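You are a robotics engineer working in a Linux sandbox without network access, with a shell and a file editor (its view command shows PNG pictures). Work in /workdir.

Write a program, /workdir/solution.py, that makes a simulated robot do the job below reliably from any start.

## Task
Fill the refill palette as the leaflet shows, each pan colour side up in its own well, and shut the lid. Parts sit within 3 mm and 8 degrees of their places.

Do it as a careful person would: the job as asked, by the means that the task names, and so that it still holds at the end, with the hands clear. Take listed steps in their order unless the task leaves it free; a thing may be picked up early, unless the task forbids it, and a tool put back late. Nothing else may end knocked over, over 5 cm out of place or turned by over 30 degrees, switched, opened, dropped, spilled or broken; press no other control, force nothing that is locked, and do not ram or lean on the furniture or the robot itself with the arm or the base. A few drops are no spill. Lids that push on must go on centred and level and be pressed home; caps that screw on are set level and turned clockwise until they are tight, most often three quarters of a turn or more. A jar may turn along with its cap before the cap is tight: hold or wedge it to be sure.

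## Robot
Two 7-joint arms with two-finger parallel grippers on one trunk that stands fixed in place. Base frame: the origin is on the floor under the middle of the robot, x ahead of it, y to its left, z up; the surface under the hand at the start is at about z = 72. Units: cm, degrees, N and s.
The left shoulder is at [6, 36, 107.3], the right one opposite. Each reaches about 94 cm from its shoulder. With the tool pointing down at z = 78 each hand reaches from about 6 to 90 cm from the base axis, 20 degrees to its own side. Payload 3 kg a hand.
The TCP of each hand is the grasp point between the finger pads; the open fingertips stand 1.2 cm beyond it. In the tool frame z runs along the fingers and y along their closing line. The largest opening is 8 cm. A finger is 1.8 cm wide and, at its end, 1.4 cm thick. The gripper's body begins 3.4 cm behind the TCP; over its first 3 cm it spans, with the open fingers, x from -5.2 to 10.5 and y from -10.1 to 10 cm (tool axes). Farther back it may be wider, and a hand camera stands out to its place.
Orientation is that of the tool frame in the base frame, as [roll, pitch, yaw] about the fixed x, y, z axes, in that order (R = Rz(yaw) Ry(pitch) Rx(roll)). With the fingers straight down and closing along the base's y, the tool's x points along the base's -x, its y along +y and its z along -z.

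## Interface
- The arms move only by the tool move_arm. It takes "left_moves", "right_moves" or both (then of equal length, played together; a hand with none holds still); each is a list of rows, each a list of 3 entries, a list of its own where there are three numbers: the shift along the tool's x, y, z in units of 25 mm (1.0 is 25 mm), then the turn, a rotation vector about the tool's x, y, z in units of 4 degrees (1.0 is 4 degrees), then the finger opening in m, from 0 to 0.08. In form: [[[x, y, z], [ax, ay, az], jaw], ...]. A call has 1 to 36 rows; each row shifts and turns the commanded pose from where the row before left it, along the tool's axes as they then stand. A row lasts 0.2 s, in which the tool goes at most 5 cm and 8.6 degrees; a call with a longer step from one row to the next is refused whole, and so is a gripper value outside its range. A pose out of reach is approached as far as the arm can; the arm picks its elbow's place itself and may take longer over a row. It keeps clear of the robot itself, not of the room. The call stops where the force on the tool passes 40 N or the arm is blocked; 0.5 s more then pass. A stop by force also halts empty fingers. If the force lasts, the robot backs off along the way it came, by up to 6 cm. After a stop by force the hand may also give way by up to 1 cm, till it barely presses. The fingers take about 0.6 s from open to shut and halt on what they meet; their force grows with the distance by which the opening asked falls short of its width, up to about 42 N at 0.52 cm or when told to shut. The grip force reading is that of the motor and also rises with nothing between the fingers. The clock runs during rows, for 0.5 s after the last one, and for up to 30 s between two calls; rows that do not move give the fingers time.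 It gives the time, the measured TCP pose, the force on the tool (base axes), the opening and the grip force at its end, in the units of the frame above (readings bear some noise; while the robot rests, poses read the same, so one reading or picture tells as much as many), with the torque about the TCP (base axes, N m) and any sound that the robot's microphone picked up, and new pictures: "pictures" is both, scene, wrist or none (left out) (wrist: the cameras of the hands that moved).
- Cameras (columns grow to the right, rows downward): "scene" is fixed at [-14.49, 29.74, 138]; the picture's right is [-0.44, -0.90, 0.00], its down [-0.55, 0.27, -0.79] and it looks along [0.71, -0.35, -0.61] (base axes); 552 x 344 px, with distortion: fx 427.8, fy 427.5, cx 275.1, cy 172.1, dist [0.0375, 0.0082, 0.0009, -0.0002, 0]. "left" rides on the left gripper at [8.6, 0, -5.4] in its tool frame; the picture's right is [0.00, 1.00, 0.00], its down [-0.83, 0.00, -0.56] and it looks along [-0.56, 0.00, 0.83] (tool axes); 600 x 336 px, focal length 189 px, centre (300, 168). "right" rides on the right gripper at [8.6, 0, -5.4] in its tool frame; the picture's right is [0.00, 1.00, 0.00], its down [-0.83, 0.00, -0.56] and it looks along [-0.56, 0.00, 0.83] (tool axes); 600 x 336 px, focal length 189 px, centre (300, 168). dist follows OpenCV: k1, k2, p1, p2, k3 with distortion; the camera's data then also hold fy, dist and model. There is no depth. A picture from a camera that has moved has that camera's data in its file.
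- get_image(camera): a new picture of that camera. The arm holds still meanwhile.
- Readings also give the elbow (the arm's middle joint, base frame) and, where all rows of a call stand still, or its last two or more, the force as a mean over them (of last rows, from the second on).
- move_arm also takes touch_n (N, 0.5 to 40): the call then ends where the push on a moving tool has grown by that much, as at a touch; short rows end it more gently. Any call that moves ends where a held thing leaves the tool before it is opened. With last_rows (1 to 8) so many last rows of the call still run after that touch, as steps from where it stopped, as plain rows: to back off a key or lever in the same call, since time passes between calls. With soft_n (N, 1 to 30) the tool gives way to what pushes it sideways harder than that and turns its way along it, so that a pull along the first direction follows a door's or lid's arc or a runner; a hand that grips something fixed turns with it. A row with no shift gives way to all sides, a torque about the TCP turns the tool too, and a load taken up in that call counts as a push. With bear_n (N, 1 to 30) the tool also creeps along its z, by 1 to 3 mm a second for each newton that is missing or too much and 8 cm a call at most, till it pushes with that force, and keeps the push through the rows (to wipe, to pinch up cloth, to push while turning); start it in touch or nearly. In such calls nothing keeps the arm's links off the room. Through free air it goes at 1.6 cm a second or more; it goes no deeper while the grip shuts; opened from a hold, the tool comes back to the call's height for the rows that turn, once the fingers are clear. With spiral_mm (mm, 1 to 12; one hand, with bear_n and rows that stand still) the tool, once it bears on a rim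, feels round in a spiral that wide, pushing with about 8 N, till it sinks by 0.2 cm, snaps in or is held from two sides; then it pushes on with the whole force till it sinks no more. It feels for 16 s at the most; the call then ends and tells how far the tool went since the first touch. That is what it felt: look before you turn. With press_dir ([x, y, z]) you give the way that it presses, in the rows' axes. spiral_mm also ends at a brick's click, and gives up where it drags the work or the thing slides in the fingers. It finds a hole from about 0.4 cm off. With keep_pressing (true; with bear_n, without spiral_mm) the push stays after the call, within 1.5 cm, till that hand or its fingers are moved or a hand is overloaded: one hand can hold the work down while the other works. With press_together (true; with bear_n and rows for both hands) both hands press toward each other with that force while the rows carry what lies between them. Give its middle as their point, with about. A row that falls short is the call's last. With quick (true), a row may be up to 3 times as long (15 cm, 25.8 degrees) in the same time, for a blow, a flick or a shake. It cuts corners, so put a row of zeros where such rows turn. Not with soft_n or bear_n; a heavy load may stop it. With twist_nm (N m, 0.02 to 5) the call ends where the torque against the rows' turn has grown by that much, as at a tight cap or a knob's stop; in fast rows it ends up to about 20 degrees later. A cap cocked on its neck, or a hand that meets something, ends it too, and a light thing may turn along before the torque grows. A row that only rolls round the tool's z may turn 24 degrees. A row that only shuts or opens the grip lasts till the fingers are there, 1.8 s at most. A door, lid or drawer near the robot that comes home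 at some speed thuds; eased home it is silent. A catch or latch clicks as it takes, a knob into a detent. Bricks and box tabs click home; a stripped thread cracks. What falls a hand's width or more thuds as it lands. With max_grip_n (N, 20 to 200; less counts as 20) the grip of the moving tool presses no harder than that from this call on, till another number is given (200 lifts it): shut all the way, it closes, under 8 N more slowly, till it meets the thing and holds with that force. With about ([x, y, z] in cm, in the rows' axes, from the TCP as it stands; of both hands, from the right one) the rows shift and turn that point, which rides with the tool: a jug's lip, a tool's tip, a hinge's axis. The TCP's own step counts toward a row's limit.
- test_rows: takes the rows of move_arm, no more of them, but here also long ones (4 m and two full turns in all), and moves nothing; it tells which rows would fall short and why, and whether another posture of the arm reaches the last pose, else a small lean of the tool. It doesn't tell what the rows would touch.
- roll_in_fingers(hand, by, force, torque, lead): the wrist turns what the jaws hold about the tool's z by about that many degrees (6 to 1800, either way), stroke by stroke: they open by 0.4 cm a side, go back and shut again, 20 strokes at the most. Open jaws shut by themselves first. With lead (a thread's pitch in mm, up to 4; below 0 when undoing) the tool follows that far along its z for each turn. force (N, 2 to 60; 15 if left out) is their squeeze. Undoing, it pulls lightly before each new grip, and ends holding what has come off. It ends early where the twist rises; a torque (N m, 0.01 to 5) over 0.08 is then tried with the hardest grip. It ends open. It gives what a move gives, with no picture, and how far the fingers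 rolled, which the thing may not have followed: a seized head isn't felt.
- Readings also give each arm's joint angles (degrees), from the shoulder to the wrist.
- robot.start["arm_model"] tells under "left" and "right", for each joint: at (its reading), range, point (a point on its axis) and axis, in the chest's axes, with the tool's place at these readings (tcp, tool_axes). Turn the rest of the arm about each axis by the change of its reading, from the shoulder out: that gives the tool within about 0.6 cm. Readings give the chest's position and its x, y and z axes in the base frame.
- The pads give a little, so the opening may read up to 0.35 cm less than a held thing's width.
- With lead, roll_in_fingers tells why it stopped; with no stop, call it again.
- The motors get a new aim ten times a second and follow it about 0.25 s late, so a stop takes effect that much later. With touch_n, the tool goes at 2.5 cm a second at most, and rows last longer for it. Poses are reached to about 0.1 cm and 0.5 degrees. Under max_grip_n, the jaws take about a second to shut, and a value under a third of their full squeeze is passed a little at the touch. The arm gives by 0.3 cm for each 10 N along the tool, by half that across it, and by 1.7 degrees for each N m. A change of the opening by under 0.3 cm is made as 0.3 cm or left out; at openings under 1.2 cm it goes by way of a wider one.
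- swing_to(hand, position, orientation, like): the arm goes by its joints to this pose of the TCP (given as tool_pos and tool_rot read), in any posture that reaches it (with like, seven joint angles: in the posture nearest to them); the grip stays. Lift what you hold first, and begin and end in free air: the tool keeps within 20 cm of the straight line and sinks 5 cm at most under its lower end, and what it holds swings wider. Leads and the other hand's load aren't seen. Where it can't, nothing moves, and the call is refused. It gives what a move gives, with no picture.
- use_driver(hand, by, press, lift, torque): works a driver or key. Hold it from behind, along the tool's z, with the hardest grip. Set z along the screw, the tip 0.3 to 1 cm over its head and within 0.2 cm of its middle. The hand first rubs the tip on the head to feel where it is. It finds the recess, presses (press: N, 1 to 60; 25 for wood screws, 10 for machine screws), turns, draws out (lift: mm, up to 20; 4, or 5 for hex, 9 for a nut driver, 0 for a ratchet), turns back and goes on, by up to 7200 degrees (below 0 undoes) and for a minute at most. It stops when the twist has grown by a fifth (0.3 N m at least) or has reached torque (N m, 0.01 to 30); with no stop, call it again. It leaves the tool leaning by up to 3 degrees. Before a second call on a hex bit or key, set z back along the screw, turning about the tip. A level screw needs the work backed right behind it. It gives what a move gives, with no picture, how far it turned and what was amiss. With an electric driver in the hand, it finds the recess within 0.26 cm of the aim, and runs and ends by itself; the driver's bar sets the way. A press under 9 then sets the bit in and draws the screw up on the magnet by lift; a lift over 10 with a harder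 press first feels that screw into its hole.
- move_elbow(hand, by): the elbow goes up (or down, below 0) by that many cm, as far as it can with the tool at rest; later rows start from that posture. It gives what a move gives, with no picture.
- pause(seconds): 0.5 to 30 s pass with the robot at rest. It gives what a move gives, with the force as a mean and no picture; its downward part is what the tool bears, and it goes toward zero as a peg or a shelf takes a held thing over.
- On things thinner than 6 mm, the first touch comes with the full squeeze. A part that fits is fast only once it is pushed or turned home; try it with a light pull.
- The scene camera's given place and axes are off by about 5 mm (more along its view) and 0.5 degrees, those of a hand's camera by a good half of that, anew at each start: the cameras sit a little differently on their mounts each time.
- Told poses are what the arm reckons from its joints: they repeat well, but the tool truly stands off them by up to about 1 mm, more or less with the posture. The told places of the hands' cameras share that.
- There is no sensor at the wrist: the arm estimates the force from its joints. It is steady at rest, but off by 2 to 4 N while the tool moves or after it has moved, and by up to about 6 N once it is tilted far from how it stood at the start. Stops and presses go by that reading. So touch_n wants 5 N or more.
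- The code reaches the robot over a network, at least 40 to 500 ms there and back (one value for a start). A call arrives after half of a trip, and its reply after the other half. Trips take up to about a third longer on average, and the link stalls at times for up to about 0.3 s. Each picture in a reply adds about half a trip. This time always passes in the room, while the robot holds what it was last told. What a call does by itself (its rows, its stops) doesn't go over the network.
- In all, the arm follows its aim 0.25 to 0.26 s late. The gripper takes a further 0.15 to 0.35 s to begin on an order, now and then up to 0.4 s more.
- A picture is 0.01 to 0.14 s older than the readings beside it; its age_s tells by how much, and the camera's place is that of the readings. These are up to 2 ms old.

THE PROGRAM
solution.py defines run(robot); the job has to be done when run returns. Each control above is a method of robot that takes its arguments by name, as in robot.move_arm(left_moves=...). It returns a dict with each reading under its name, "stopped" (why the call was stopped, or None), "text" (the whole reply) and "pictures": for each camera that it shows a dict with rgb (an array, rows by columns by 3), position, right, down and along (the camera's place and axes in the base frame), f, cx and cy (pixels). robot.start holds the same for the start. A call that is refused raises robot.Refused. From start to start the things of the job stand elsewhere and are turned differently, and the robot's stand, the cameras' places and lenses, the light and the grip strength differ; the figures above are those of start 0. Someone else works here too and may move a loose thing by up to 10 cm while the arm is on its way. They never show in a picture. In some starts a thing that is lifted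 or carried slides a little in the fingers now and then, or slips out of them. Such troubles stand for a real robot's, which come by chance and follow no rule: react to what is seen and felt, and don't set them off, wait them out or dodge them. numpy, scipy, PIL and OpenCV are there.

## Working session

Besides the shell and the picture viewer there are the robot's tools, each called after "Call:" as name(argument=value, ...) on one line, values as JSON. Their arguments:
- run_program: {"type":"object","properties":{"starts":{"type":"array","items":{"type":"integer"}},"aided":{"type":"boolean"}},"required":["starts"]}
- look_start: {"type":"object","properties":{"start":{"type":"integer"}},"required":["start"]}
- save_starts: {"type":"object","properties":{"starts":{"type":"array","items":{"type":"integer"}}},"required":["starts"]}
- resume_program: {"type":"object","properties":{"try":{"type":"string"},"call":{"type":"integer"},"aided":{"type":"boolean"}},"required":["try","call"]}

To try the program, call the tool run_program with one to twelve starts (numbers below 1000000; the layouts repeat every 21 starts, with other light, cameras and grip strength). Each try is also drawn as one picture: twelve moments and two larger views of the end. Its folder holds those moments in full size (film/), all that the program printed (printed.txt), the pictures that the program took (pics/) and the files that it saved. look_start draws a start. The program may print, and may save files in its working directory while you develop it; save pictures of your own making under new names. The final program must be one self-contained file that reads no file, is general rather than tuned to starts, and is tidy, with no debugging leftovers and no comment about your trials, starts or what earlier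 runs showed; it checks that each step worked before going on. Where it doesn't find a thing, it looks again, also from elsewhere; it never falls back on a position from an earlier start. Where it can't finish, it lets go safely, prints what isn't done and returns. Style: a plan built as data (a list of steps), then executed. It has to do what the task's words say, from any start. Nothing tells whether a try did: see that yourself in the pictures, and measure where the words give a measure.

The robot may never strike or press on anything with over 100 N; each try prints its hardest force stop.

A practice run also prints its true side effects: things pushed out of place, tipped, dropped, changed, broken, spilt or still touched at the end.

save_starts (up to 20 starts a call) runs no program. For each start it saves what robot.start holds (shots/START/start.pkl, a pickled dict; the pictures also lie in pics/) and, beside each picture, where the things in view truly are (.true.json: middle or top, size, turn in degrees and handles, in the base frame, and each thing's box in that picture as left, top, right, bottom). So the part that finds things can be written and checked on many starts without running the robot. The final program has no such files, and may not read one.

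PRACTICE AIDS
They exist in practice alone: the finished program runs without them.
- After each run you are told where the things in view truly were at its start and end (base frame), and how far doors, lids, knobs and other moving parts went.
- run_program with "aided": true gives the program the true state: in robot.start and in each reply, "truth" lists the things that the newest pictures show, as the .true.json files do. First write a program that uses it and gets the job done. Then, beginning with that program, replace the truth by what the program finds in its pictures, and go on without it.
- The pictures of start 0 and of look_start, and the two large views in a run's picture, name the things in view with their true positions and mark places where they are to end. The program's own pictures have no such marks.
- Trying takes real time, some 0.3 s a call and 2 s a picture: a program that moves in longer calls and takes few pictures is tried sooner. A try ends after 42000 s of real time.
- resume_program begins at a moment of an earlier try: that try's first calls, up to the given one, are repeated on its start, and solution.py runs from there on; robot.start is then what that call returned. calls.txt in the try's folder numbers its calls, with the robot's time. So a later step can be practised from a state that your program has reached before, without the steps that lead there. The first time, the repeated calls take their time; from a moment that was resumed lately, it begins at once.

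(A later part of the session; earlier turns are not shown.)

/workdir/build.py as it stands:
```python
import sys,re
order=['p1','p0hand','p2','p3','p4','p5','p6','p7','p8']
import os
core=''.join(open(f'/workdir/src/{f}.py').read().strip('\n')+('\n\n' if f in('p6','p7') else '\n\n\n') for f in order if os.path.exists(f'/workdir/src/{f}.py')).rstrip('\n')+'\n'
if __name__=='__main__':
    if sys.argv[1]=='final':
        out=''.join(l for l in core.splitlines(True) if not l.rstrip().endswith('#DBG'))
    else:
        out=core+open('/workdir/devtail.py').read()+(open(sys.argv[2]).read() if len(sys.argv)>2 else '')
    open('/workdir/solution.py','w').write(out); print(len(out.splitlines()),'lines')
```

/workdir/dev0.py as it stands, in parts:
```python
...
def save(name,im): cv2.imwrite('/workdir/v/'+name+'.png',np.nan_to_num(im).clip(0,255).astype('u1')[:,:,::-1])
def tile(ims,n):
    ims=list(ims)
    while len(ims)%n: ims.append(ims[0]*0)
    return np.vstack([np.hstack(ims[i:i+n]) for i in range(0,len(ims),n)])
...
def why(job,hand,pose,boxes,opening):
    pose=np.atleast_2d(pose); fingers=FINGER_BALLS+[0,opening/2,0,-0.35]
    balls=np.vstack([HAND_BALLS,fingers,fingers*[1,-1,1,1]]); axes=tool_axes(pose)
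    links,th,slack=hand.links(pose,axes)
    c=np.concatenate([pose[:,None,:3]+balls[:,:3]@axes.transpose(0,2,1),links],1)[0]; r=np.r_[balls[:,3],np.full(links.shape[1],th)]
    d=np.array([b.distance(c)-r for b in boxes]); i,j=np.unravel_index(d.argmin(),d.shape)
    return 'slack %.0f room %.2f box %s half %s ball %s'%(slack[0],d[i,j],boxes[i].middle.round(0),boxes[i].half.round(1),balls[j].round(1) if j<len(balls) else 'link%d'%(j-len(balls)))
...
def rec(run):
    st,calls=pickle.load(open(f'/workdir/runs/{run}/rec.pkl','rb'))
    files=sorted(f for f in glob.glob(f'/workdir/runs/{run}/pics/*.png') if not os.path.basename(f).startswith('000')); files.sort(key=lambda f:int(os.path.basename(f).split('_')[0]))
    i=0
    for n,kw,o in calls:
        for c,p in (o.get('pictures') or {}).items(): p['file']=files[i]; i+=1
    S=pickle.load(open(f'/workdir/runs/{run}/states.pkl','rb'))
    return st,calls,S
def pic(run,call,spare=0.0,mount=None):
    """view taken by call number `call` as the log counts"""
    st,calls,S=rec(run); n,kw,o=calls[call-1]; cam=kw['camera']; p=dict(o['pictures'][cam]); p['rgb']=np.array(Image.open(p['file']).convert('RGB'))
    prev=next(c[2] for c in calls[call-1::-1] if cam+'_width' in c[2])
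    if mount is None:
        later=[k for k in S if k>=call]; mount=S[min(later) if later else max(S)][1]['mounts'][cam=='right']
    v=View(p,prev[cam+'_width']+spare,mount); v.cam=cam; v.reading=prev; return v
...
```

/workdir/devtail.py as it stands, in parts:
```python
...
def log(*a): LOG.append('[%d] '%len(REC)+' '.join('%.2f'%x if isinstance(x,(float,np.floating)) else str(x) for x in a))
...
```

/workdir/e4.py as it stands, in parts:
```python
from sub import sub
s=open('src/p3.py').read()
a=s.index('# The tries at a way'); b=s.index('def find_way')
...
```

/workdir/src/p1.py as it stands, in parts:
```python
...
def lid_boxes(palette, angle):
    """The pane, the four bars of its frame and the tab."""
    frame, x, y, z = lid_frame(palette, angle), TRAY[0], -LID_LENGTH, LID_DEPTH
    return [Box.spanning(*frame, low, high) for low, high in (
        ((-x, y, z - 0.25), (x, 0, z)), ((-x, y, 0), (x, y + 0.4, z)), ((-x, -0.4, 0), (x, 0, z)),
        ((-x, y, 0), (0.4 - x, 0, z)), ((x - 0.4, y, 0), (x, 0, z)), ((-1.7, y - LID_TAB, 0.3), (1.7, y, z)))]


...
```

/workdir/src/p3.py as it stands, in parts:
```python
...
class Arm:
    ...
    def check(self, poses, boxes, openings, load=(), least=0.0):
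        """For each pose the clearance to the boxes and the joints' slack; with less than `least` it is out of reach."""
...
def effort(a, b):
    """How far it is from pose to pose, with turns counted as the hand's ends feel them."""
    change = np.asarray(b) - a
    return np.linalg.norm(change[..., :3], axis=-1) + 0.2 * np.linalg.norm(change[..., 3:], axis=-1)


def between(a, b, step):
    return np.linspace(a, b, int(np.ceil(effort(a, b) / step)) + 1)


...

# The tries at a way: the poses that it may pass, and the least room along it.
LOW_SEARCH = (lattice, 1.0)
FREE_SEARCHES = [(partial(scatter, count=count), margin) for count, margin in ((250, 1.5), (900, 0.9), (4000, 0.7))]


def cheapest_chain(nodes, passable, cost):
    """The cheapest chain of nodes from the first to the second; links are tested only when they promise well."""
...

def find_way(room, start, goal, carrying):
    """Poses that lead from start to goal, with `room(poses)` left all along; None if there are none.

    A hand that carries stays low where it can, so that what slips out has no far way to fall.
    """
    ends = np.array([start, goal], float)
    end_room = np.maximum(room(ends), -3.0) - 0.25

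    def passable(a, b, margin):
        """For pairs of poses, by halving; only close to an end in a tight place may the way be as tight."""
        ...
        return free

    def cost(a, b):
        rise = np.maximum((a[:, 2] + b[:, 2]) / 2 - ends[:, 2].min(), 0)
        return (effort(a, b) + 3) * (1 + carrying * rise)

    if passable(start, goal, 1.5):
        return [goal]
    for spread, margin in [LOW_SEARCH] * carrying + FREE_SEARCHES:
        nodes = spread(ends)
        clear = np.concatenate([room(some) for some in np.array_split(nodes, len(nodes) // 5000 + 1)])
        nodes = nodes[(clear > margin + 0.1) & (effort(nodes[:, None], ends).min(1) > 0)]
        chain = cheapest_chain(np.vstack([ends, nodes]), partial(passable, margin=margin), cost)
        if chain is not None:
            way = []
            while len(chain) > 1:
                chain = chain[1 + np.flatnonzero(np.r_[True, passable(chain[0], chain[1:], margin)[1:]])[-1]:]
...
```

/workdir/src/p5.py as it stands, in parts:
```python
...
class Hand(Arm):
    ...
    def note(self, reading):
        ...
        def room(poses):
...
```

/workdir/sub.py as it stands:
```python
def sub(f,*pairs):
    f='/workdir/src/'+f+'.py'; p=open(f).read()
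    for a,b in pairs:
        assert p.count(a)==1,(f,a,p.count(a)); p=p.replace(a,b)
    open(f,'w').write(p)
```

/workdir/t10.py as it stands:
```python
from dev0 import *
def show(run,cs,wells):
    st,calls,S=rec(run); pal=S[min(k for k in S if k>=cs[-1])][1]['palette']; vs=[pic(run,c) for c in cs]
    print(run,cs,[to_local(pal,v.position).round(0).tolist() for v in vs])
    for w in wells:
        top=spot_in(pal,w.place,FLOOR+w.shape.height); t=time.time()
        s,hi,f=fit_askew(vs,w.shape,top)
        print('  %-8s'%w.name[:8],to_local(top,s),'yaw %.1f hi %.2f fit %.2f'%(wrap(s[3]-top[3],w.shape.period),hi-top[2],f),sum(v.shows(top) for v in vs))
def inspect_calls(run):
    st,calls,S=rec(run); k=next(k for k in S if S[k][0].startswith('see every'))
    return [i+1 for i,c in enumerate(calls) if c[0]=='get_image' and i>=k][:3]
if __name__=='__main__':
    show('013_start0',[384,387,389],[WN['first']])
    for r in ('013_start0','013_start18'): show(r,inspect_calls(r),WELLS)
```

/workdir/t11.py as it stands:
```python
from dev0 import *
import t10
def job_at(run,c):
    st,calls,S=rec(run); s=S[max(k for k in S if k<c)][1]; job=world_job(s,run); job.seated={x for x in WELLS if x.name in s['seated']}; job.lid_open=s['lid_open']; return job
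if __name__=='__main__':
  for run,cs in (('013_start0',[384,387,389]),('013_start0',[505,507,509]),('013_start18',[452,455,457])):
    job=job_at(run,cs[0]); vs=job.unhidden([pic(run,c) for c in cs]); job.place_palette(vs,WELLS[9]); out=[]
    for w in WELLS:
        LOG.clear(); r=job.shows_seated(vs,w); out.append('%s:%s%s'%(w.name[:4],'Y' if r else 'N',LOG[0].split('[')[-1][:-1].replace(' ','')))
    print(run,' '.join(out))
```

```bash
cd /workdir && python - <<'E'
from sub import sub
s=open('src/p3.py').read()
a=s.index("    for spread, margin in [LOW"); 
s=s[:a]+'''    for spread, margins in [LOW_SEARCH] * carrying + FREE_SEARCHES:
        nodes = spread(ends)
        clear = np.concatenate([room(some) for some in np.array_split(nodes, len(nodes) // 5000 + 1)])
        for margin in margins:
            usable = nodes[(clear > margin + 0.1) & (effort(nodes[:, None], ends).min(1) > 0)]
            chain = cheapest_chain(np.vstack([ends, usable]), partial(passable, margin=margin), cost)
            if chain is not None:
                return straightened(chain, partial(passable, margin=margin))
    return None
'''
s=s.replace('''def find_way(''','''def straightened(chain, passable):
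    """The poses of a chain after its first, less those that can be left out."""
    way = []
    while len(chain) > 1:
        chain = chain[1 + np.flatnonzero(np.r_[True, passable(chain[0], chain[1:])[1:]])[-1]:]
        way.append(chain[0])
    return way


def find_way(''')
open('src/p3.py','w').write(s)
sub('p3',('''LOW_SEARCH = (lattice, 1.0)
FREE_SEARCHES = [(partial(scatter, count=count), margin) for count, margin in ((250, 1.5), (900, 0.9), (4000, 0.7))]
''','''LOW_SEARCH = (lattice, (1.5, 1.0))
FREE_SEARCHES = [(partial(scatter, count=250), (1.5,)), (partial(scatter, count=2500), (1.5, 1.0, 0.7))]
'''),("the poses that it may pass, and the least room along it.","the poses that it may pass, and the least room along it, widest first."))
E
grep -n "def find_clutter" -A48 src/p2.py
```

```text
393:def find_clutter(views, light, known):
394-    """Boxes around strongly coloured things that stand on the table, other than the `known` boxes."""
395-    step = 0.5
396-    field = grid((45, 55), step) + (65, 5)
397-    table = median(chroma(mosaic(views, np.dstack([field, np.full(field.shape[:2], TABLE)])) / light).reshape(-1, 2))
398-    boxes, solid = [], np.ones(field.shape[:2], bool)
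399-    for z in TABLE + np.arange(1.2, 17, 1.5):
400-        points = np.dstack([field, np.full(field.shape[:2], z)])
401-        hues = np.array([chroma(view.colours(points) / light) - table for view in views])
402-        shown = np.isfinite(hues[..., 0])
403-        odd = shown & ndimage.maximum_filter((hues > 0.2).any(-1), (1, 3, 3))
404-        borne = ndimage.binary_dilation(solid, iterations=3)
405-        solid = borne & (odd.sum(0) >= np.maximum(3, 0.85 * shown.sum(0)))
406-        for box in known:
407-            solid &= box.distance(points * [1, 1, 0] + [0, 0, TABLE]) > 1.0
408-        labels, count = ndimage.label(solid)
409-        for label in range(1, count + 1):
410-            cells = field[labels == label].astype(np.float32)
411-            if len(cells) >= 3:
412-                (x, y), size, yaw = cv2.minAreaRect(cells)
413-                boxes.append(Box(np.array([x, y, z]), turned("z", yaw), np.r_[np.array(size) / 2 + 0.2, 1.3]))
414-    return boxes
415-
416-
417-def assign_parts(finds, wells, known):
418-    """For each well the find that is its part, where there is a likely one; `known` spots decide close calls."""
419-    kept = []
420-    for find in sorted(finds, key=lambda find: -find.score):
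421-        plausible = min(find.mismatch(well.colour) for well in WELLS if well.shape is find.shape) < 0.6
422-        if plausible and all(apart(find.spot, other.spot) > 1.9 for other in kept):
423-            kept.append(find)
424-    cost = np.full((len(wells), len(kept) + len(wells)), 0.18)
425-    for i, well in enumerate(wells):
426-        for j, find in enumerate(kept):
427-            familiar = well in known and apart(known[well], find.spot) < 1.5
428-            cost[i, j] = find.mismatch(well.colour) - find.score - 0.15 * familiar if find.shape is well.shape else 9
429-    return {wells[i]: kept[j] for i, j in zip(*linear_sum_assignment(cost)) if j < len(kept)}
430-
431-
432-def fit_part(view, shape, spot, reach=0.4, swing=8.0, inverted=False):
433-    """A level part's exact spot, starting from a rough one; None if its outline is not there."""
434-    response = bright_edge if shape is STICK else partial(face_edge, face=face_colour(view, shape, spot))
435-    found, shares, growth = fit_outline(view, spot, shape.half if inverted else shape.face, shape is ROUND,
436-                                        response, reach, swing if shape.period else 0.0)
437-    if shape is STICK:   # the dark end that faces the camera makes the handle seem longer that way
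438-        along, _, above = to_local(found, view.position)
439-        found[:3] = to_world(found, (-0.12 * np.clip(along / above, -1, 1), 0))
440-    log('fit', shape.name, found, to_local(spot, found)[:2], found[3] - spot[3], shares, growth)  #DBG
441-    return found if shares.mean() > 0.6 and (shares[:2] + shares[2:]).min() > 0.9 and abs(growth) < 0.12 else None
```

```bash
cd /workdir && export OMP_NUM_THREADS=1 OPENBLAS_NUM_THREADS=1; python sim.py 10 8 > v/s1.txt & python sim.py 7 19 > v/s2.txt; wait; cat v/s1.txt v/s2.txt; python build.py dev
```

```text
10 [whit r t35 k8] lllr [pink r t-18 k-8] rrr [teall t35 k45] lrllr L55 [firs r t0] [high l t0] [bron l t0] L112 l [seco l t0 k55] l~65 {1x left hand finds no way} llll L0 122s
8 [whit r t35 k-8] llll [pink r t-10] l L55 [brow r t0 k-8] [gree r t-10] [blue r t-10] [seco r t28 k64] L111 ll [tealr t35 k8] lrl [grey l t35 k45] lllrllll L0 80s
7 L55 [whit l t0] [pink l t-10] [brow l t20] [gree l t10] [teall t0] [blue l t0] L111 l~64 ll [red  l t20] lll l~61 lllllllllll L0 111s
19 l [yelll t28] lrrrlrrlrrl [firs r t-18]^20 rl L55 [high l t-10] L111 llll L0 47s
2036 lines
```

Call:
run_program(starts=[8,10,17,14], aided=true)

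```text
start 8: the program ran to its end; ended at 793 s after 310 calls; force stops 0; side effects: none; picture: runs/019_start8/film.png
truly, at the start (base frame, cm): refill palette middle [57.9, -6.0, 72.6], turned 180.0 degrees; white eyeshadow pan middle [86.0, -8.7, 72.5], turned -8.0 degrees; yellow eyeshadow pan middle [77.5, 1.0, 72.5], turned -57.0 degrees; orange eyeshadow pan middle [78.6, 16.5, 72.5], turned -120.0 degrees; red eyeshadow pan middle [50.3, 7.4, 72.5], turned -158.0 degrees; pink eyeshadow pan middle [76.6, -13.7, 72.5], turned 21.0 degrees; brown eyeshadow pan middle [72.6, -20.5, 72.5], turned 82.0 degrees; green eyeshadow pan middle [59.4, -22.8, 72.5], turned -128.0 degrees; teal eyeshadow pan middle [85.8, -1.0, 72.5], turned -170.0 degrees; blue eyeshadow pan middle [83.9, -21.7, 72.5], turned 16.0 degrees; purple eyeshadow pan middle [84.3, 11.9, 72.5], turned -88.0 degrees; grey eyeshadow pan middle [86.7, 4.3, 72.5], turned -58.0 degrees; black eyeshadow pan middle [72.8, 4.8, 72.5], turned 98.0 degrees; highlighter pan middle [34.5, -20.4, 72.5], turned 87.0 degrees; rose blush pan middle [66.9, 10.1, 72.5], turned 33.0 degrees; peach blush pan middle [58.6, 9.3, 72.5], turned 80.0 degrees
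truly, at the end (base frame, cm): refill palette middle [58.3, -5.9, 72.6], turned -180.0 degrees; white eyeshadow pan middle [68.6, -11.1, 73.2], turned 0.0 degrees; yellow eyeshadow pan middle [64.5, -11.1, 73.2], turned -90.0 degrees; orange eyeshadow pan middle [60.4, -11.1, 73.2], turned -88.0 degrees; red eyeshadow pan middle [56.3, -11.1, 73.2], turned -89.0 degrees; pink eyeshadow pan middle [78.1, 2.0, 72.5], turned 19.0 degrees; brown eyeshadow pan middle [52.1, 6.2, 72.5], turned 80.0 degrees; green eyeshadow pan middle [75.9, -22.0, 72.5], turned -90.0 degrees; teal eyeshadow pan middle [85.8, -1.0, 72.5], turned -170.0 degrees; blue eyeshadow pan middle [83.9, -21.7, 72.5], turned 16.0 degrees; purple eyeshadow pan middle [84.3, 11.9, 72.5], turned -88.0 degrees; grey eyeshadow pan middle [86.7, 4.3, 72.5], turned -58.0 degrees; black eyeshadow pan middle [72.8, 4.8, 72.5], turned 98.0 degrees; highlighter pan middle [34.5, -20.4, 72.5], turned 87.0 degrees; rose blush pan middle [66.9, 10.1, 72.5], turned 33.0 degrees; peach blush pan middle [58.6, 9.3, 72.5], turned 80.0 degrees
Not done: set the pink pan into its well (no hand can get at the lid).
Not done: set the brown pan into its well (no hand can get at the lid).
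Not done: set the green pan into its well (no hand can get at the lid).
Not done: set the teal pan into its well (no hand can get at the lid).
Not done: set the blue pan into its well (no hand can get at the lid).
Not done: set the purple pan into its well (no hand can get at the lid).
Not done: set the grey pan into its well (no hand can get at the lid).
Not done: set the black pan into its well (no hand can get at the lid).
Not done: set the first applicator into its well (no hand can get at the lid).
Not done: set the second applicator into its well (no hand can get at the lid).
Not done: set the highlighter into its well (no hand can get at the lid).
Not done: set the rose blush into its well (no hand can get at the lid).
Not done: set the peach blush into its well (no hand can get at the lid).
Not done: set the bronzer into its well (no hand can get at the lid).
Not done: see every part in its well (no hand can get at the lid).
Not done: shut the lid (an earlier step is not done).
310 calls; slips 0 troubles 104 []

start 10: the program ran to its end; ended at 1430 s after 743 calls; force stops 0; side effects: none; picture: runs/019_start10/film.png
truly, at the start (base frame, cm): refill palette middle [53.1, -10.8, 72.6], turned 81.0 degrees; white eyeshadow pan middle [84.5, -0.4, 72.5], turned -3.0 degrees; yellow eyeshadow pan middle [77.5, 0.7, 72.5], turned -55.0 degrees; orange eyeshadow pan middle [52.7, 10.6, 72.5], turned 67.0 degrees; red eyeshadow pan middle [82.2, -13.0, 72.5], turned 79.0 degrees; pink eyeshadow pan middle [86.9, -22.7, 72.5], turned -44.0 degrees; brown eyeshadow pan middle [67.2, -14.6, 72.5], turned 123.0 degrees; green eyeshadow pan middle [68.3, -3.0, 72.5], turned -157.0 degrees; teal eyeshadow pan middle [86.9, 4.5, 72.5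], turned -71.0 degrees; blue eyeshadow pan middle [75.0, -10.4, 72.5], turned 111.0 degrees; purple eyeshadow pan middle [82.1, 13.9, 72.5], turned -144.0 degrees; grey eyeshadow pan middle [61.6, 12.1, 72.5], turned -13.0 degrees; black eyeshadow pan middle [78.8, -22.6, 72.5], turned 95.0 degrees; highlighter pan middle [37.4, -4.7, 72.5], turned 76.0 degrees; rose blush pan middle [30.1, 3.5, 72.5], turned -73.0 degrees; peach blush pan middle [30.2, -7.4, 72.5], turned 13.0 degrees
truly, at the end (base frame, cm): refill palette middle [52.8, -11.5, 72.6], turned 81.0 degrees; white eyeshadow pan middle [46.0, -20.7, 73.2], turned 81.0 degrees; yellow eyeshadow pan middle [46.6, -16.7, 73.2], turned 81.0 degrees; orange eyeshadow pan middle [47.3, -12.6, 73.2], turned 81.0 degrees; red eyeshadow pan middle [48.0, -8.6, 73.2], turned -99.0 degrees; pink eyeshadow pan middle [48.6, -4.6, 73.2], turned -10.0 degrees; brown eyeshadow pan middle [49.4, -0.5, 73.2], turned 171.0 degrees; green eyeshadow pan middle [49.9, -21.4, 73.2], turned 171.0 degrees; teal eyeshadow pan middle [50.6, -17.4, 73.2], turned -9.0 degrees; blue eyeshadow pan middle [51.3, -13.3, 73.2], turned 80.0 degrees; purple eyeshadow pan middle [52.0, -9.3, 73.2], turned 81.0 degrees; grey eyeshadow pan middle [52.6, -5.3, 73.2], turned -9.0 degrees; black eyeshadow pan middle [53.3, -1.2, 73.2], turned 80.0 degrees; highlighter pan middle [54.4, -20.6, 73.1], turned 82.0 degrees; rose blush pan middle [55.3, -14.8, 73.1], turned -68.0 degrees; peach blush pan middle [56.2, -9.1, 73.1], turned 4.0 degrees
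The palette is filled and its lid is shut.
743 calls; slips 2 troubles 2 []

start 17: the program ran to its end; ended at 1456 s after 883 calls; force stops 0; side effects: none; picture: runs/019_start17/film.png
truly, at the start (base frame, cm): refill palette middle [48.7, -0.5, 72.6], turned -174.0 degrees; white eyeshadow pan middle [77.5, -17.9, 72.5], turned 163.0 degrees; yellow eyeshadow pan middle [67.6, -7.0, 72.5], turned -175.0 degrees; orange eyeshadow pan middle [83.0, -10.7, 72.5], turned 55.0 degrees; red eyeshadow pan middle [80.3, 11.6, 72.5], turned -48.0 degrees; pink eyeshadow pan middle [74.0, 14.7, 72.5], turned -130.0 degrees; brown eyeshadow pan middle [65.5, 8.7, 72.5], turned -24.0 degrees; green eyeshadow pan middle [52.2, 14.3, 72.5], turned 74.0 degrees; teal eyeshadow pan middle [90.1, 13.7, 72.5], turned -104.0 degrees; blue eyeshadow pan middle [46.0, 14.2, 72.5], turned 49.0 degrees; purple eyeshadow pan middle [66.6, 15.7, 72.5], turned 126.0 degrees; grey eyeshadow pan middle [61.6, -14.7, 72.5], turned -100.0 degrees; black eyeshadow pan middle [72.7, 1.3, 72.5], turned -160.0 degrees; highlighter pan middle [27.1, 8.3, 72.5], turned 169.0 degrees; rose blush pan middle [41.1, -16.4, 72.5], turned 7.0 degrees; peach blush pan middle [28.4, -4.4, 72.5], turned -132.0 degrees
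truly, at the end (base frame, cm): refill palette middle [49.3, -0.2, 72.6], turned -175.0 degrees; white eyeshadow pan middle [60.0, -4.4, 73.2], turned 95.0 degrees; yellow eyeshadow pan middle [55.9, -4.8, 73.1], turned -175.0 degrees; orange eyeshadow pan middle [51.8, -5.2, 73.2], turned 95.0 degrees; red eyeshadow pan middle [47.8, -5.6, 73.2], turned -85.0 degrees; pink eyeshadow pan middle [43.7, -6.0, 73.2], turned -175.0 degrees; brown eyeshadow pan middle [39.6, -6.4, 73.2], turned 5.0 degrees; green eyeshadow pan middle [59.7, -0.4, 73.2], turned 5.0 degrees; teal eyeshadow pan middle [55.6, -0.8, 73.2], turned -85.0 degrees; blue eyeshadow pan middle [51.5, -1.2, 73.2], turned 5.0 degrees; purple eyeshadow pan middle [47.5, -1.6, 73.2], turned 95.0 degrees; grey eyeshadow pan middle [43.4, -2.0, 73.2], turned 5.0 degrees; black eyeshadow pan middle [39.2, -2.3, 73.2], turned -175.0 degrees; highlighter pan middle [57.7, 3.6, 73.1], turned 175.0 degrees; rose blush pan middle [51.9, 3.1, 73.1], turned 13.0 degrees; peach blush pan middle [46.2, 2.5, 73.1], turned -127.0 degrees
The palette is filled and its lid is shut.
883 calls; slips 0 troubles 2 []

start 14: the program ran to its end; ended at 810 s after 373 calls; force stops 0; side effects: none; picture: runs/019_start14/film.png
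truly, at the start (base frame, cm): refill palette middle [62.9, 6.4, 72.6], turned -130.0 degrees; white eyeshadow pan middle [73.2, -6.6, 72.5], turned 170.0 degrees; yellow eyeshadow pan middle [72.2, 28.9, 72.5], turned 139.0 degrees; orange eyeshadow pan middle [62.1, -12.2, 72.5], turned 74.0 degrees; red eyeshadow pan middle [83.3, 33.5, 72.5], turned 180.0 degrees; pink eyeshadow pan middle [88.4, 16.3, 72.5], turned -115.0 degrees; brown eyeshadow pan middle [63.2, 29.2, 72.5], turned 31.0 degrees; green eyeshadow pan middle [67.7, 31.4, 72.5], turned -151.0 degrees; teal eyeshadow pan middle [87.1, 44.5, 72.5], turned -61.0 degrees; blue eyeshadow pan middle [77.2, -2.9, 72.5], turned 131.0 degrees; purple eyeshadow pan middle [54.5, 16.4, 72.5], turned 64.0 degrees; grey eyeshadow pan middle [82.7, 3.7, 72.5], turned 163.0 degrees; black eyeshadow pan middle [81.7, 22.7, 72.5], turned -47.0 degrees; highlighter pan middle [35.4, 4.4, 72.5], turned 83.0 degrees; rose blush pan middle [57.8, -21.2, 72.5], turned 38.0 degrees; peach blush pan middle [48.6, -10.8, 72.5], turned -90.0 degrees
truly, at the end (base frame, cm): refill palette middle [63.9, 7.6, 72.6], turned -130.0 degrees; white eyeshadow pan middle [74.5, 12.0, 73.2], turned 140.0 degrees; yellow eyeshadow pan middle [71.8, 8.9, 73.2], turned 140.0 degrees; orange eyeshadow pan middle [69.2, 5.8, 73.2], turned 50.0 degrees; red eyeshadow pan middle [66.5, 2.7, 73.2], turned 140.0 degrees; pink eyeshadow pan middle [88.4, 16.3, 72.5], turned -115.0 degrees; brown eyeshadow pan middle [61.2, -3.6, 73.2], turned -40.0 degrees; green eyeshadow pan middle [71.5, 14.6, 73.2], turned -130.0 degrees; teal eyeshadow pan middle [68.8, 11.5, 73.1], turned -130.0 degrees; blue eyeshadow pan middle [66.1, 8.4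, 73.2], turned 140.0 degrees; purple eyeshadow pan middle [63.6, 5.3, 73.2], turned 50.0 degrees; grey eyeshadow pan middle [82.7, 3.7, 72.5], turned 163.0 degrees; black eyeshadow pan middle [81.7, 22.7, 72.5], turned -47.0 degrees; highlighter pan middle [35.4, 4.4, 72.5], turned 83.0 degrees; rose blush pan middle [57.8, -21.2, 72.5], turned 38.0 degrees; peach blush pan middle [48.6, -10.8, 72.5], turned -90.0 degrees
Not done: set the pink pan into its well (no hand can get at the pink pan).
Not done: set the purple pan into its well (no hand can get at the purple pan).
Not done: set the grey pan into its well (no hand can get at the purple pan).
Not done: set the black pan into its well (no hand can get at the purple pan).
Not done: set the first applicator into its well (no hand can get at the purple pan).
Not done: set the second applicator into its well (no hand can get at the purple pan).
Not done: set the highlighter into its well (no hand can get at the purple pan).
Not done: set the rose blush into its well (no hand can get at the purple pan).
Not done: set the peach blush into its well (no hand can get at the purple pan).
Not done: set the bronzer into its well (no hand can get at the purple pan).
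Not done: see every part in its well (no hand can get at the purple pan).
Not done: shut the lid (an earlier step is not done).
373 calls; slips 2 troubles 76 []
```

```bash
cd /workdir && for r in 8 14; do ./rs 019_start$r "FOUND|SLIP|TROUBLE|STAGE|PUSH|TURN|TOPPLE|lid now|real|Error" | uniq | head -32 | cut -c1-150; done; ./rs 019_start17 "TROUBLE|orange pan (r|l)|real"; ./rs 019_start10 "TROUBLE|SLIP|second app|real"
```

```text
== 019_start8
[44] STAGE white pan right G35,0 -8 [86.05 -8.8 73.78 342. 35.] [78. 8. 73.78 362. 35.] 27.49
[65] TROUBLE white pan it was not where it had been
[75] FOUND white pan [78.11 7.88 72.97 1.] 73.01 False
[118] FOUND yellow pan [64.17 -11.22 73.65 180.03] 72.65 False
[152] STAGE pink pan right G-10,0 0 [76.6 -13.6 73.62 380. -10.] [52. 6. 73.62 400. -10.] 23.04
[160] TROUBLE pink pan it was not where it had been
[168] FOUND pink pan [83.83 -15.59 72.9 19.05] 72.95 False
[168] PUSH 111.87 55.00 right 3.00 [58.34 -22.92 86. 270.08 0.] [58.31 -7.18 86.17 270.08 0.]
[179] lid now 55.35
[179] STAGE brown pan right G-10,0 0 [72.7 -20.5 73.62 260. -10.] [52. 6. 73.62 260. -10.] 20.50
[192] STAGE green pan right G0,0 0 [59.35 -22.75 73.48 320. 0.] [76. -22. 73.48 360. 0.] 22.55
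[206] STAGE second applicator left G28,0 55 [56.2 -17.5 73.66 60. 28.] [76. 12. 73.66 40. 28.] 35.39
[223] STAGE pink pan right G-10,0 0 [83.83 -15.59 73.62 199.05 -10.] [78. 2. 73.62 199.05 -10.] 25.21
[238] PUSH 55.35 111.87 right 3.30 [58.31 -2.09 85.26 270.08 -0.] [58.33 -18.22 86.82 270.08 0.]
[251] lid now 3.29
[251] TROUBLE pink pan the lid did not follow
[251] PUSH 3.29 111.87 left inf [58.3 4.08 73.37 -179.92 -0.] [58.33 -17.7 86.82 -179.92 0.]
[251] TROUBLE pink pan no hand can get at the lid
[251] PUSH 3.29 111.87 left inf [58.3 4.08 73.37 -179.92 -0.] [58.33 -17.7 86.82 -179.92 0.]
[251] TROUBLE pink pan no hand can get at the lid
[251] PUSH 3.29 111.87 left inf [58.3 4.08 73.37 -179.92 -0.] [58.33 -17.7 86.82 -179.92 0.]
[251] TROUBLE pink pan no hand can get at the lid
[251] PUSH 3.29 111.87 left inf [58.3 4.08 73.37 -179.92 -0.] [58.33 -17.7 86.82 -179.92 0.]
[251] TROUBLE pink pan no hand can get at the lid
[251] PUSH 3.29 111.87 left inf [58.3 4.08 73.37 -179.92 -0.] [58.33 -17.7 86.82 -179.92 0.]
[251] TROUBLE pink pan no hand can get at the lid
[251] PUSH 3.29 111.87 left inf [58.3 4.08 73.37 -179.92 -0.] [58.33 -17.7 86.82 -179.92 0.]
[251] TROUBLE brown pan no hand can get at the lid
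[251] PUSH 3.29 111.87 left inf [58.3 4.08 73.37 -179.92 -0.] [58.33 -17.7 86.82 -179.92 0.]
[251] TROUBLE brown pan no hand can get at the lid
[251] PUSH 3.29 111.87 left inf [58.3 4.08 73.37 -179.92 -0.] [58.33 -17.7 86.82 -179.92 0.]
== 019_start14
[49] PUSH 112.02 55.00 right 3.00 [75.97 -4.5 85.98 140.13 0.] [63.86 5.61 86.17 140.13 0.]
[61] lid now 54.58
[61] STAGE white pan left G10,0 0 [73.45 -6.55 73.62 -10. 10.] [56. -12. 73.62 30. 10.] 22.05
[80] STAGE orange pan right G0,0 0 [62.05 -11.95 73.48 260. 0.] [46. -4. 73.48 240. 0.] 19.04
[95] STAGE blue pan right G0,0 -8 [77.2 -2.95 73.48 122. 0.] [42. 0. 73.48 162. 0.] 26.28
[110] PUSH 54.58 113.14 right 3.33 [59.83 8.99 85.14 140.13 -0.] [72.58 -1.66 86.69 140.13 0.]
[121] lid now 112.21
[133] SLIP white pan [65.42 3.92 76.7 150.13 -7.9] 
[133] TROUBLE white pan the part slipped out
[141] FOUND white pan [62.75 0.48 74.1 56.61] 74.16 False
[141] STAGE white pan left G-8,0 0 [62.75 0.48 74.81 146.61 -8.] [54. -14. 73.71 146.61 -8.] 22.27
[176] FOUND white pan [73.42 10.86 73.65 229.75] 72.65 False
[229] TROUBLE pink pan no hand can get at the pink pan
[313] SLIP purple pan [62.63 4.43 75.29 139.9 -0.6] 
[313] TROUBLE purple pan the part slipped out
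[322] FOUND purple pan [63.6 5.26 73.6 49.11] 73.70 False
[322] TROUBLE purple pan no hand can get at the purple pan
[322] TROUBLE grey pan no hand can get at the purple pan
[322] TROUBLE black pan no hand can get at the purple pan
[322] TROUBLE first applicator no hand can get at the purple pan
[322] TROUBLE second applicator no hand can get at the purple pan
[322] TROUBLE highlighter no hand can get at the purple pan
[322] TROUBLE rose blush no hand can get at the purple pan
[322] TROUBLE peach blush no hand can get at the purple pan
[322] TROUBLE bronzer no hand can get at the purple pan
[331] TROUBLE see every part in its well no hand can get at the purple pan
[341] TROUBLE see every part in its well no hand can get at the purple pan
[351] TROUBLE see every part in its well no hand can get at the purple pan
[361] TROUBLE see every part in its well no hand can get at the purple pan
[371] TROUBLE see every part in its well no hand can get at the purple pan
[373] real 600.13 cpu 154.81
== 019_start17
[146] TROUBLE yellow pan it does not go into its well
[178] STAGE orange pan right G-10,0 45 [82.9 -10.3 73.62 195. -10.] [66. 0. 73.62 195. -10.] 23.64
[192] SEAT orange pan left G-8,0.4 [66.18 0.37 73.89 60.18 -8.] [51.11 -4.96 74.54 95.57 -8.] 13.95
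[316] TROUBLE pink pan it does not go into its well
[883] real 1072.49 cpu 160.01
== 019_start10
[459] SLIP black pan [64.19 -10.1 76.45 356.1 0.3] 
[459] TROUBLE black pan the part slipped out
[531] STEP second applicator
[531] STAGE second applicator left G0,0 -42 [31. -28.75 73.38 13. 0.] [68. -10. 73.38 13. 0.] 24.30
[551] SEAT second applicator left G0,0 [68.11 -10.02 73.68 12.8 0.] [59.9 -6.82 74.33 80.22 0.] 6.24
[577] seated finds second applicator [(0.59, 0.07)]
[577] seated? second applicator [0.08 0.07 -0.08] -0.01 0.63 3 True
[577] FOUND second applicator [59.86 -6.79 73.55 80.54] 72.65 False
[689] SLIP bronzer [27.8 -2.23 76.5 15. -0.] 
[689] TROUBLE bronzer the part slipped out
[729] seated finds second applicator [(0.54, 0.02)]
[729] seated? second applicator [0.11 0. -0.19] -0.16 0.58 4 True
[743] real 1049.72 cpu 178.91
```

```bash
cd /workdir && W=250 ./lg 019_start8 238 251 | grep -v "palette \[\|fit " | head -34; python - <<'E'
from dev0 import *
save('a',tile([pic('019_start8',c).rgb if hasattr(pic('019_start8',c),'rgb') else np.array(Image.open(rec('019_start8')[1][c-1][2]['pictures'][rec('019_start8')[1][c-1][1]['camera']]['file']).convert('RGB')) for c in range(240,252) if rec('019_start8')[1][c-1][0]=='get_image'],2))
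E
```

```text
[238] play right 4 [77.98 1.94 77.06 199.03 -10.] err [-0.03 -0.02 -0.03 -0. 0.] 3.63 [-0.6, -0.6, 1.0] t 599.10 sw 11.78 ey -22.52 twist 6.02 
[238] PUSH 55.35 111.87 right 3.30 [58.31 -2.09 85.26 270.08 -0.] [58.33 -18.22 86.82 270.08 0.]
[239] jaws 0.00 0.00 20.90 None [78. 1.94 77.13 199.03 -10.]
[239] way [[74.6, 6.9, 85.8, 199.0, -10.0], [58.3, -2.1, 89.0, 270.1, 0.0]] ends [2.95 2.46]
[239] elbow [11.8 -11.7 -7.8 -3.9 0. 3.9 7.8 11.7] [6 16 16 16 16 16 11 6] [1.27 0.9 0.6 0.37 0.57 0.79 1.02 1.26] 3 [8.91 -0.9 -16.4 0.47 19.94 -1.14 -7.45]
swung 2 [-0.05 0.05 0.02 0. 0.] [0.01 -0.01 0.17 -0.07 -0.18 0.2 0.03] None 604.00
swung 2 [0.07 -0.06 0.01 -0. 0.] [-0.51 0.1 0.9 -0.17 -0.94 0.24 0.25] None 605.40
[242] play right 16 [58.29 -2.12 88.91 270. 0.1] err [-0.02 -0.03 -0.05 -0.08 0.1] 0.00 [0.5, -0.4, 1.5] t 609.60 sw 5.57 ey -26.61 twist 5.33 
[243] play right 4 [58.21 -2. 85.26 270. 0.1] err [-0.1 0.09 0. -0.08 0.1] 0.00 [0.1, 0.5, 0.9] t 611.30 sw 5.98 ey -25.89 twist 6.28 
[244] play right 21 [58.38 -18.28 86.79 270. -0.3] err [0.05 -0.06 -0.03 -0.08 -0.3] 0.00 [0.5, -1.0, 0.7] t 619.10 sw 3.50 ey -32.11 twist 4.20 
[245] play right 1 [58.42 -17.3 86.77 269.9 -0.2] err [0.04 -0.02 -0.02 -0.1 0.1] 0.00 [0.0, -2.9, 0.5] t 620.20 sw 3.66 ey -31.80 twist 4.18 
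[246] play right 5 [58.36 -17.26 91.46 270.3 -0.3] err [-0.06 0.04 -0.01 0.4 -0.1] 0.00 [0.1, -2.5, 0.8] t 622.10 sw 2.90 ey -32.19 twist 3.08 
[246] way [[58.3, -13.9, 94.4, 270.0, 0.0]] ends [3.26 5.]
[247] play right 3 [58.38 -13.88 94.41 269.8 0.1] err [0.06 -0.02 -0.01 -0.2 0.1] 0.00 [0.0, -1.7, -0.8] t 623.70 sw 3.01 ey -31.50 twist 2.95 
[248] jaws 8.00 8.00 0.00 None [58.38 -13.89 94.42 269.8 0.1]
[249] way [[60.9, -11.3, 94.4, 360.0, 0.0]] ends [5. 5.]
[250] play right 14 [60.91 -11.3 94.4 360.1 0.1] err [0.01 -0.01 -0.02 0.1 0.1] 8.00 [-0.1, -0.9, 1.2] t 630.50 sw 7.09 ey -31.90 twist 6.41 
[251] palette again [58.31 -5.61 72.65 178.08] [0. 0.25 0. -2.] 0.91
[251] lid 0.95 0.03 3.50
[251] lid now 3.29
[251] TROUBLE set the pink pan into its well the lid did not follow
[251] PUSH 3.29 111.87 left inf [58.3 4.08 73.37 -179.92 -0.] [58.33 -17.7 86.82 -179.92 0.]
[251] TROUBLE set the pink pan into its well no hand can get at the lid
[251] PUSH 3.29 111.87 left inf [58.3 4.08 73.37 -179.92 -0.] [58.33 -17.7 86.82 -179.92 0.]
[251] TROUBLE set the pink pan into its well no hand can get at the lid
[251] PUSH 3.29 111.87 left inf [58.3 4.08 73.37 -179.92 -0.] [58.33 -17.7 86.82 -179.92 0.]
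[251] TROUBLE set the pink pan into its well no hand can get at the lid
[251] PUSH 3.29 111.87 left inf [58.3 4.08 73.37 -179.92 -0.] [58.33 -17.7 86.82 -179.92 0.]
[251] TROUBLE set the pink pan into its well no hand can get at the lid
[251] PUSH 3.29 111.87 left inf [58.3 4.08 73.37 -179.92 -0.] [58.33 -17.7 86.82 -179.92 0.]
[251] TROUBLE set the pink pan into its well no hand can get at the lid
[251] STEP set the brown pan into its well
[251] PUSH 3.29 111.87 left inf [58.3 4.08 73.37 -179.92 -0.] [58.33 -17.7 86.82 -179.92 0.]
[251] TROUBLE set the brown pan into its well no hand can get at the lid
```

View /workdir/v/a.png

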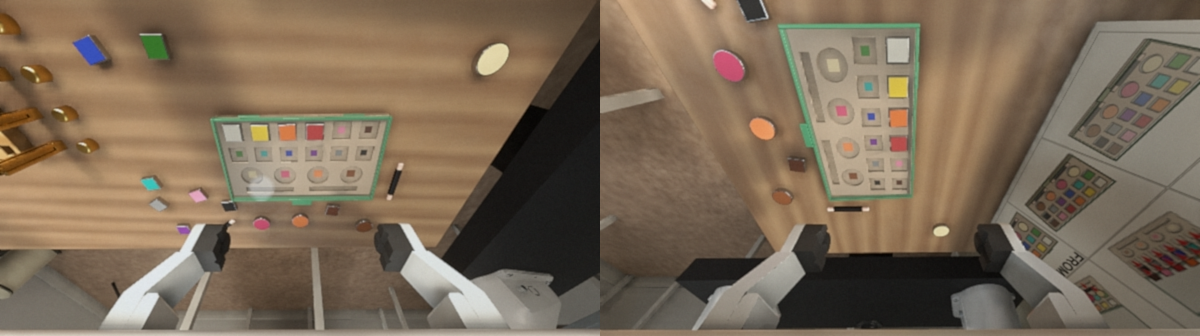

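```bash
cd /workdir && W=210 ./lg 019_start8 206 222 | grep -v "palette \[\|elbow" | head -34; python - <<'E'
from dev0 import *
st,calls,S=rec('019_start8')
cs=[c for c in range(180,240) if calls[c-1][0]=='get_image']; print(cs)
save('a',tile([cv2.resize(np.array(Image.open(calls[c-1][2]['pictures'][calls[c-1][1]['camera']]['file']).convert('RGB')),None,fx=.8,fy=.8) for c in cs],2))
print([(c,calls[c-1][2].get('heard')) for c in range(170,251) if calls[c-1][2].get('heard')])
E
```

```text
[206] play right 4 [76.01 -21.98 77.27 359.9 -0.2] err [0.05 0. -0.04 -0.1 -0.4] 3.65 [0.8, -0.6, 0.6] t 486.10 sw 10.21 ey -33.59 twist 7.63 
[206] STAGE second applicator left G28,0 55 [56.2 -17.5 73.66 60. 28.] [76. 12. 73.66 40. 28.] 35.39
[206] way [[34.0, -35.0, 114.0, 180.0, 0.0]] ends [3.52 2.7]
[207] play right 26 [33.86 -35.1 113.84 180.1 -0.5] err [-0.14 -0.1 -0.16 0.1 -0.5] 3.65 [-0.4, -0.3, 1.2] t 507.80 sw -10.41 ey -32.10 twist -6.56 
[207] way [[51.1, -8.5, 90.9, 170.3, 2.3], [56.2, -17.5, 77.4, 60.0, 28.0]] ends [5. 2.87]
swung 1 [0.01 -0.01 0.04 -0.1 0.] [-0.21 -0.09 0.25 -0.13 0.14 0.06 -0.12] None 509.30
[209] play left 24 [53.84 -13.23 83.83 112.16 16.] err [0.04 -0. 0.06 -0.08 0.17] 2.81 [0.4, 0.9, 0.5] t 515.00 sw 12.69 ey 16.91 twist 7.64 
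swung 1 [-0.02 -0.01 0.03 0.23 -0.1] [-0.87 0.11 1.21 0.09 -0.68 0.08 0.51] None 516.60
[211] play left 10 [56.19 -17.54 77.31 59.59 28.1] err [-0.01 -0.04 -0.05 -0.41 0.1] 2.81 [-0.1, 0.8, -0.4] t 519.50 sw 0.57 ey 10.41 twist 4.93 
[212] jaws 5.24 5.21 0.10 None [56.19 -17.53 77.33 59.69 28.]
[213] fit stick [56.04 -17.6 72.9 7.35] [-0.17 -0.08] 2.35 [1. 0.5 1. 0.67] -0.02
[214] play left 4 [56.07 -17.57 74.68 62.56 28.3] err [0.03 0.03 0.02 0.2 0.3] 5.21 [1.1, 0.8, 0.3] t 524.10 sw 0.11 ey 10.12 twist 4.84 
[215] play left 4 [56.06 -17.63 73.7 62.45 27.9] err [0.02 -0.03 0.04 0.1 -0.1] 5.21 [1.2, 1.1, 2.0] t 525.80 sw 0.31 ey 10.11 twist 4.87 
[216] jaws 0.00 0.94 17.90 None [56.04 -17.55 73.65 62.46 27.9]
[216] held [-0.39 0.02 0.64 -55.11] [0. 0.05 -0.01 0.11 -0.1] None
[217] play left 3 [56.01 -17.63 76.43 61.94 28.1] err [-0.03 -0.03 0.07 -0.41 0.1] 0.94 [1.5, 1.3, -0.6] t 530.50 sw 0.48 ey 10.29 twist 4.83 
[217] way [[41.5, -18.5, 76.4, 30.0, 28.1], [37.0, -9.5, 76.4, 30.0, 28.1], [37.0, -6.5, 76.4, 30.0, 28.1], [41.5, 2.5, 76.4, 15.0, 28.1], [44.5, 7.0, 76.4, 15.0, 28.1], [47.5, 8.5, 76.4, 15.0, 28.1], [76.0, 12
[219] play left 51 [76.05 11.95 76.41 40.04 27.9] err [0.05 -0.05 0.05 0.04 -0.1] 0.92 [0.1, 1.8, -0.2] t 547.70 sw -2.67 ey 23.91 twist 8.87 
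[220] play left 2 [76. 12.01 74.66 40.11 28.3] err [0. 0.01 -0. 0.11 0.3] 0.92 [2.0, 0.4, 0.3] t 549.30 sw -3.44 ey 23.58 twist 8.98 
[221] play left 9 [76.08 12. 73.53 40. 28.4] err [0.08 0. 0.17 0. 0.4] 0.92 [0.6, 1.2, 2.7] t 552.10 sw -3.69 ey 23.41 twist 8.97 
[221] put [0.08 0. -0.13 0. 0.4] [76.05 11.98 72.78 40.]
[222] jaws 2.02 2.04 0.10 None [76.02 11.97 73.49 39.9 27.9]
[182, 194, 213, 226]
[]
```

View /workdir/v/a.png

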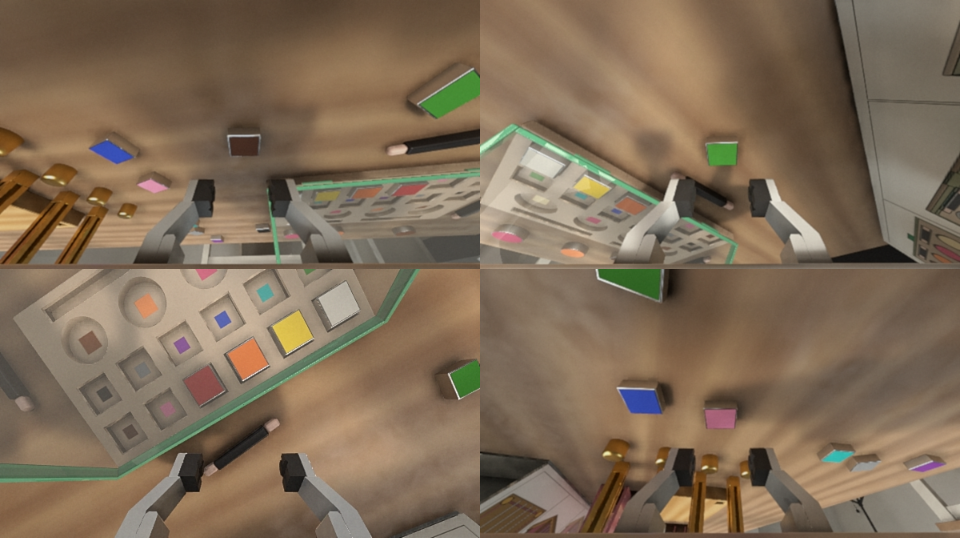

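```bash
cd /workdir && ls runs/019_start8/film; cat > t30.py <<'E'
from t11 import *
run='019_start8'; st,calls,S=rec(run); job=job_at(run,200); job.lid=55.35; h=job.hands[0]; B=lid_boxes(job.palette,job.lid)
for c in (209,211,214,215,217):
    h.note(calls[c-1][2]); print(c,h.pose,why(job,h,h.pose,B,h.width))
l=[l for l in open(f'runs/{run}/log.txt') if l.startswith('[217] way')][0]; way=np.array(eval(l.split(' way ')[1].split(' ends')[0]))
for a,b in zip([h.pose]+list(way),way):
    P=between(a,b,.3); r=h.check(P,B,.94)[0]; print(P[r.argmin()],why(job,h,P[r.argmin()],B,.94))
print([ (c,[ (t.get('centre'),t.get('yaw'),{k:v for k,v in t.items() if k not in('name','centre','yaw','size','box','tilt')}) for t in calls[c-1][2]['truth'] if 'palette' in t['name']]) for c in (213,219)])
E
python t30.py; python - <<'E'
from dev0 import *
fs=sorted(glob.glob('runs/019_start8/film/*'))
save('a',tile([np.array(Image.open(f).convert('RGB')) for f in fs if 500<int(re.search(r'_(\d+)s',f.split('/')[-1])[1])<660][:2],2))
E
```

```text
00_0s.png
01_26s.png
02_62s.png
03_108s.png
04_143s.png
05_184s.png
06_230s.png
07_291s.png
08_366s.png
09_508s.png
10_663s.png
11_793s.png
209 [ 53.84 -13.23  83.83 112.16  16.  ] slack 48 room 3.11 box [ 58. -10.  80.] half [12.8  7.6  0.1] ball [0.6 2.5 0.8 0. ]
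211 [ 56.19 -17.54  77.31  59.59  28.1 ] slack 21 room 2.73 box [ 58. -10.  80.] half [12.8  7.6  0.1] ball [ 0.6 -2.5  0.8  0. ]
214 [ 56.07 -17.57  74.68  62.56  28.3 ] slack 14 room 0.87 box [ 58. -14.  74.] half [12.8  0.2  0.4] ball [ 0.6 -3.7  0.8  0. ]
215 [ 56.06 -17.63  73.7   62.45  27.9 ] slack 13 room 0.88 box [ 58. -10.  80.] half [12.8  7.6  0.1] ball [ 0.6 -3.7  0.8  0. ]
217 [ 56.01 -17.63  76.43  61.94  28.1 ] slack 17 room 2.73 box [ 58. -10.  80.] half [12.8  7.6  0.1] ball [ 0.6 -1.6  0.8  0. ]
[ 52.9  -17.82  76.42  55.1   28.1 ] slack 38 room 2.22 box [ 58. -10.  80.] half [12.8  7.6  0.1] ball [ 1.2 -9.3 -4.3  1. ]
[ 37.4  -10.29  76.4   30.    28.1 ] slack 36 room 1.93 box [ 58. -10.  80.] half [12.8  7.6  0.1] ball [ 9.4  0.4 -6.3  1.9]
[37.  -8.  76.4 30.  28.1] slack 34 room 1.81 box [ 58. -10.  80.] half [12.8  7.6  0.1] ball [ 9.4  0.4 -6.3  1.9]
[37.61 -5.27 76.4  27.95 28.1 ] slack 31 room 1.73 box [58. -5. 86.] half [12.8  0.2  0.4] ball [ 9.4  0.4 -6.3  1.9]
[43.87  6.05 76.4  15.   28.1 ] slack 19 room 1.74 box [ 46. -10.  80.] half [0.2 7.6 0.4] ball [ 1.2  9.3 -8.6  1. ]
[45.    7.25 76.4  15.   28.1 ] slack 19 room 1.81 box [ 46. -10.  80.] half [0.2 7.6 0.4] ball [ 1.2  9.3 -9.4  1. ]
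[48.    8.56 76.4  15.44 28.1 ] slack 18 room 2.54 box [ 46. -10.  80.] half [0.2 7.6 0.4] ball [-1.2  9.3 -9.4  1. ]
[(213, [([58.3, -6.0, 72.6], -180.0, {'foot_top_z': [72.0, 73.1]})]), (219, [([58.3, -5.9, 72.6], -180.0, {'foot_top_z': [72.0, 73.1]})])]
```

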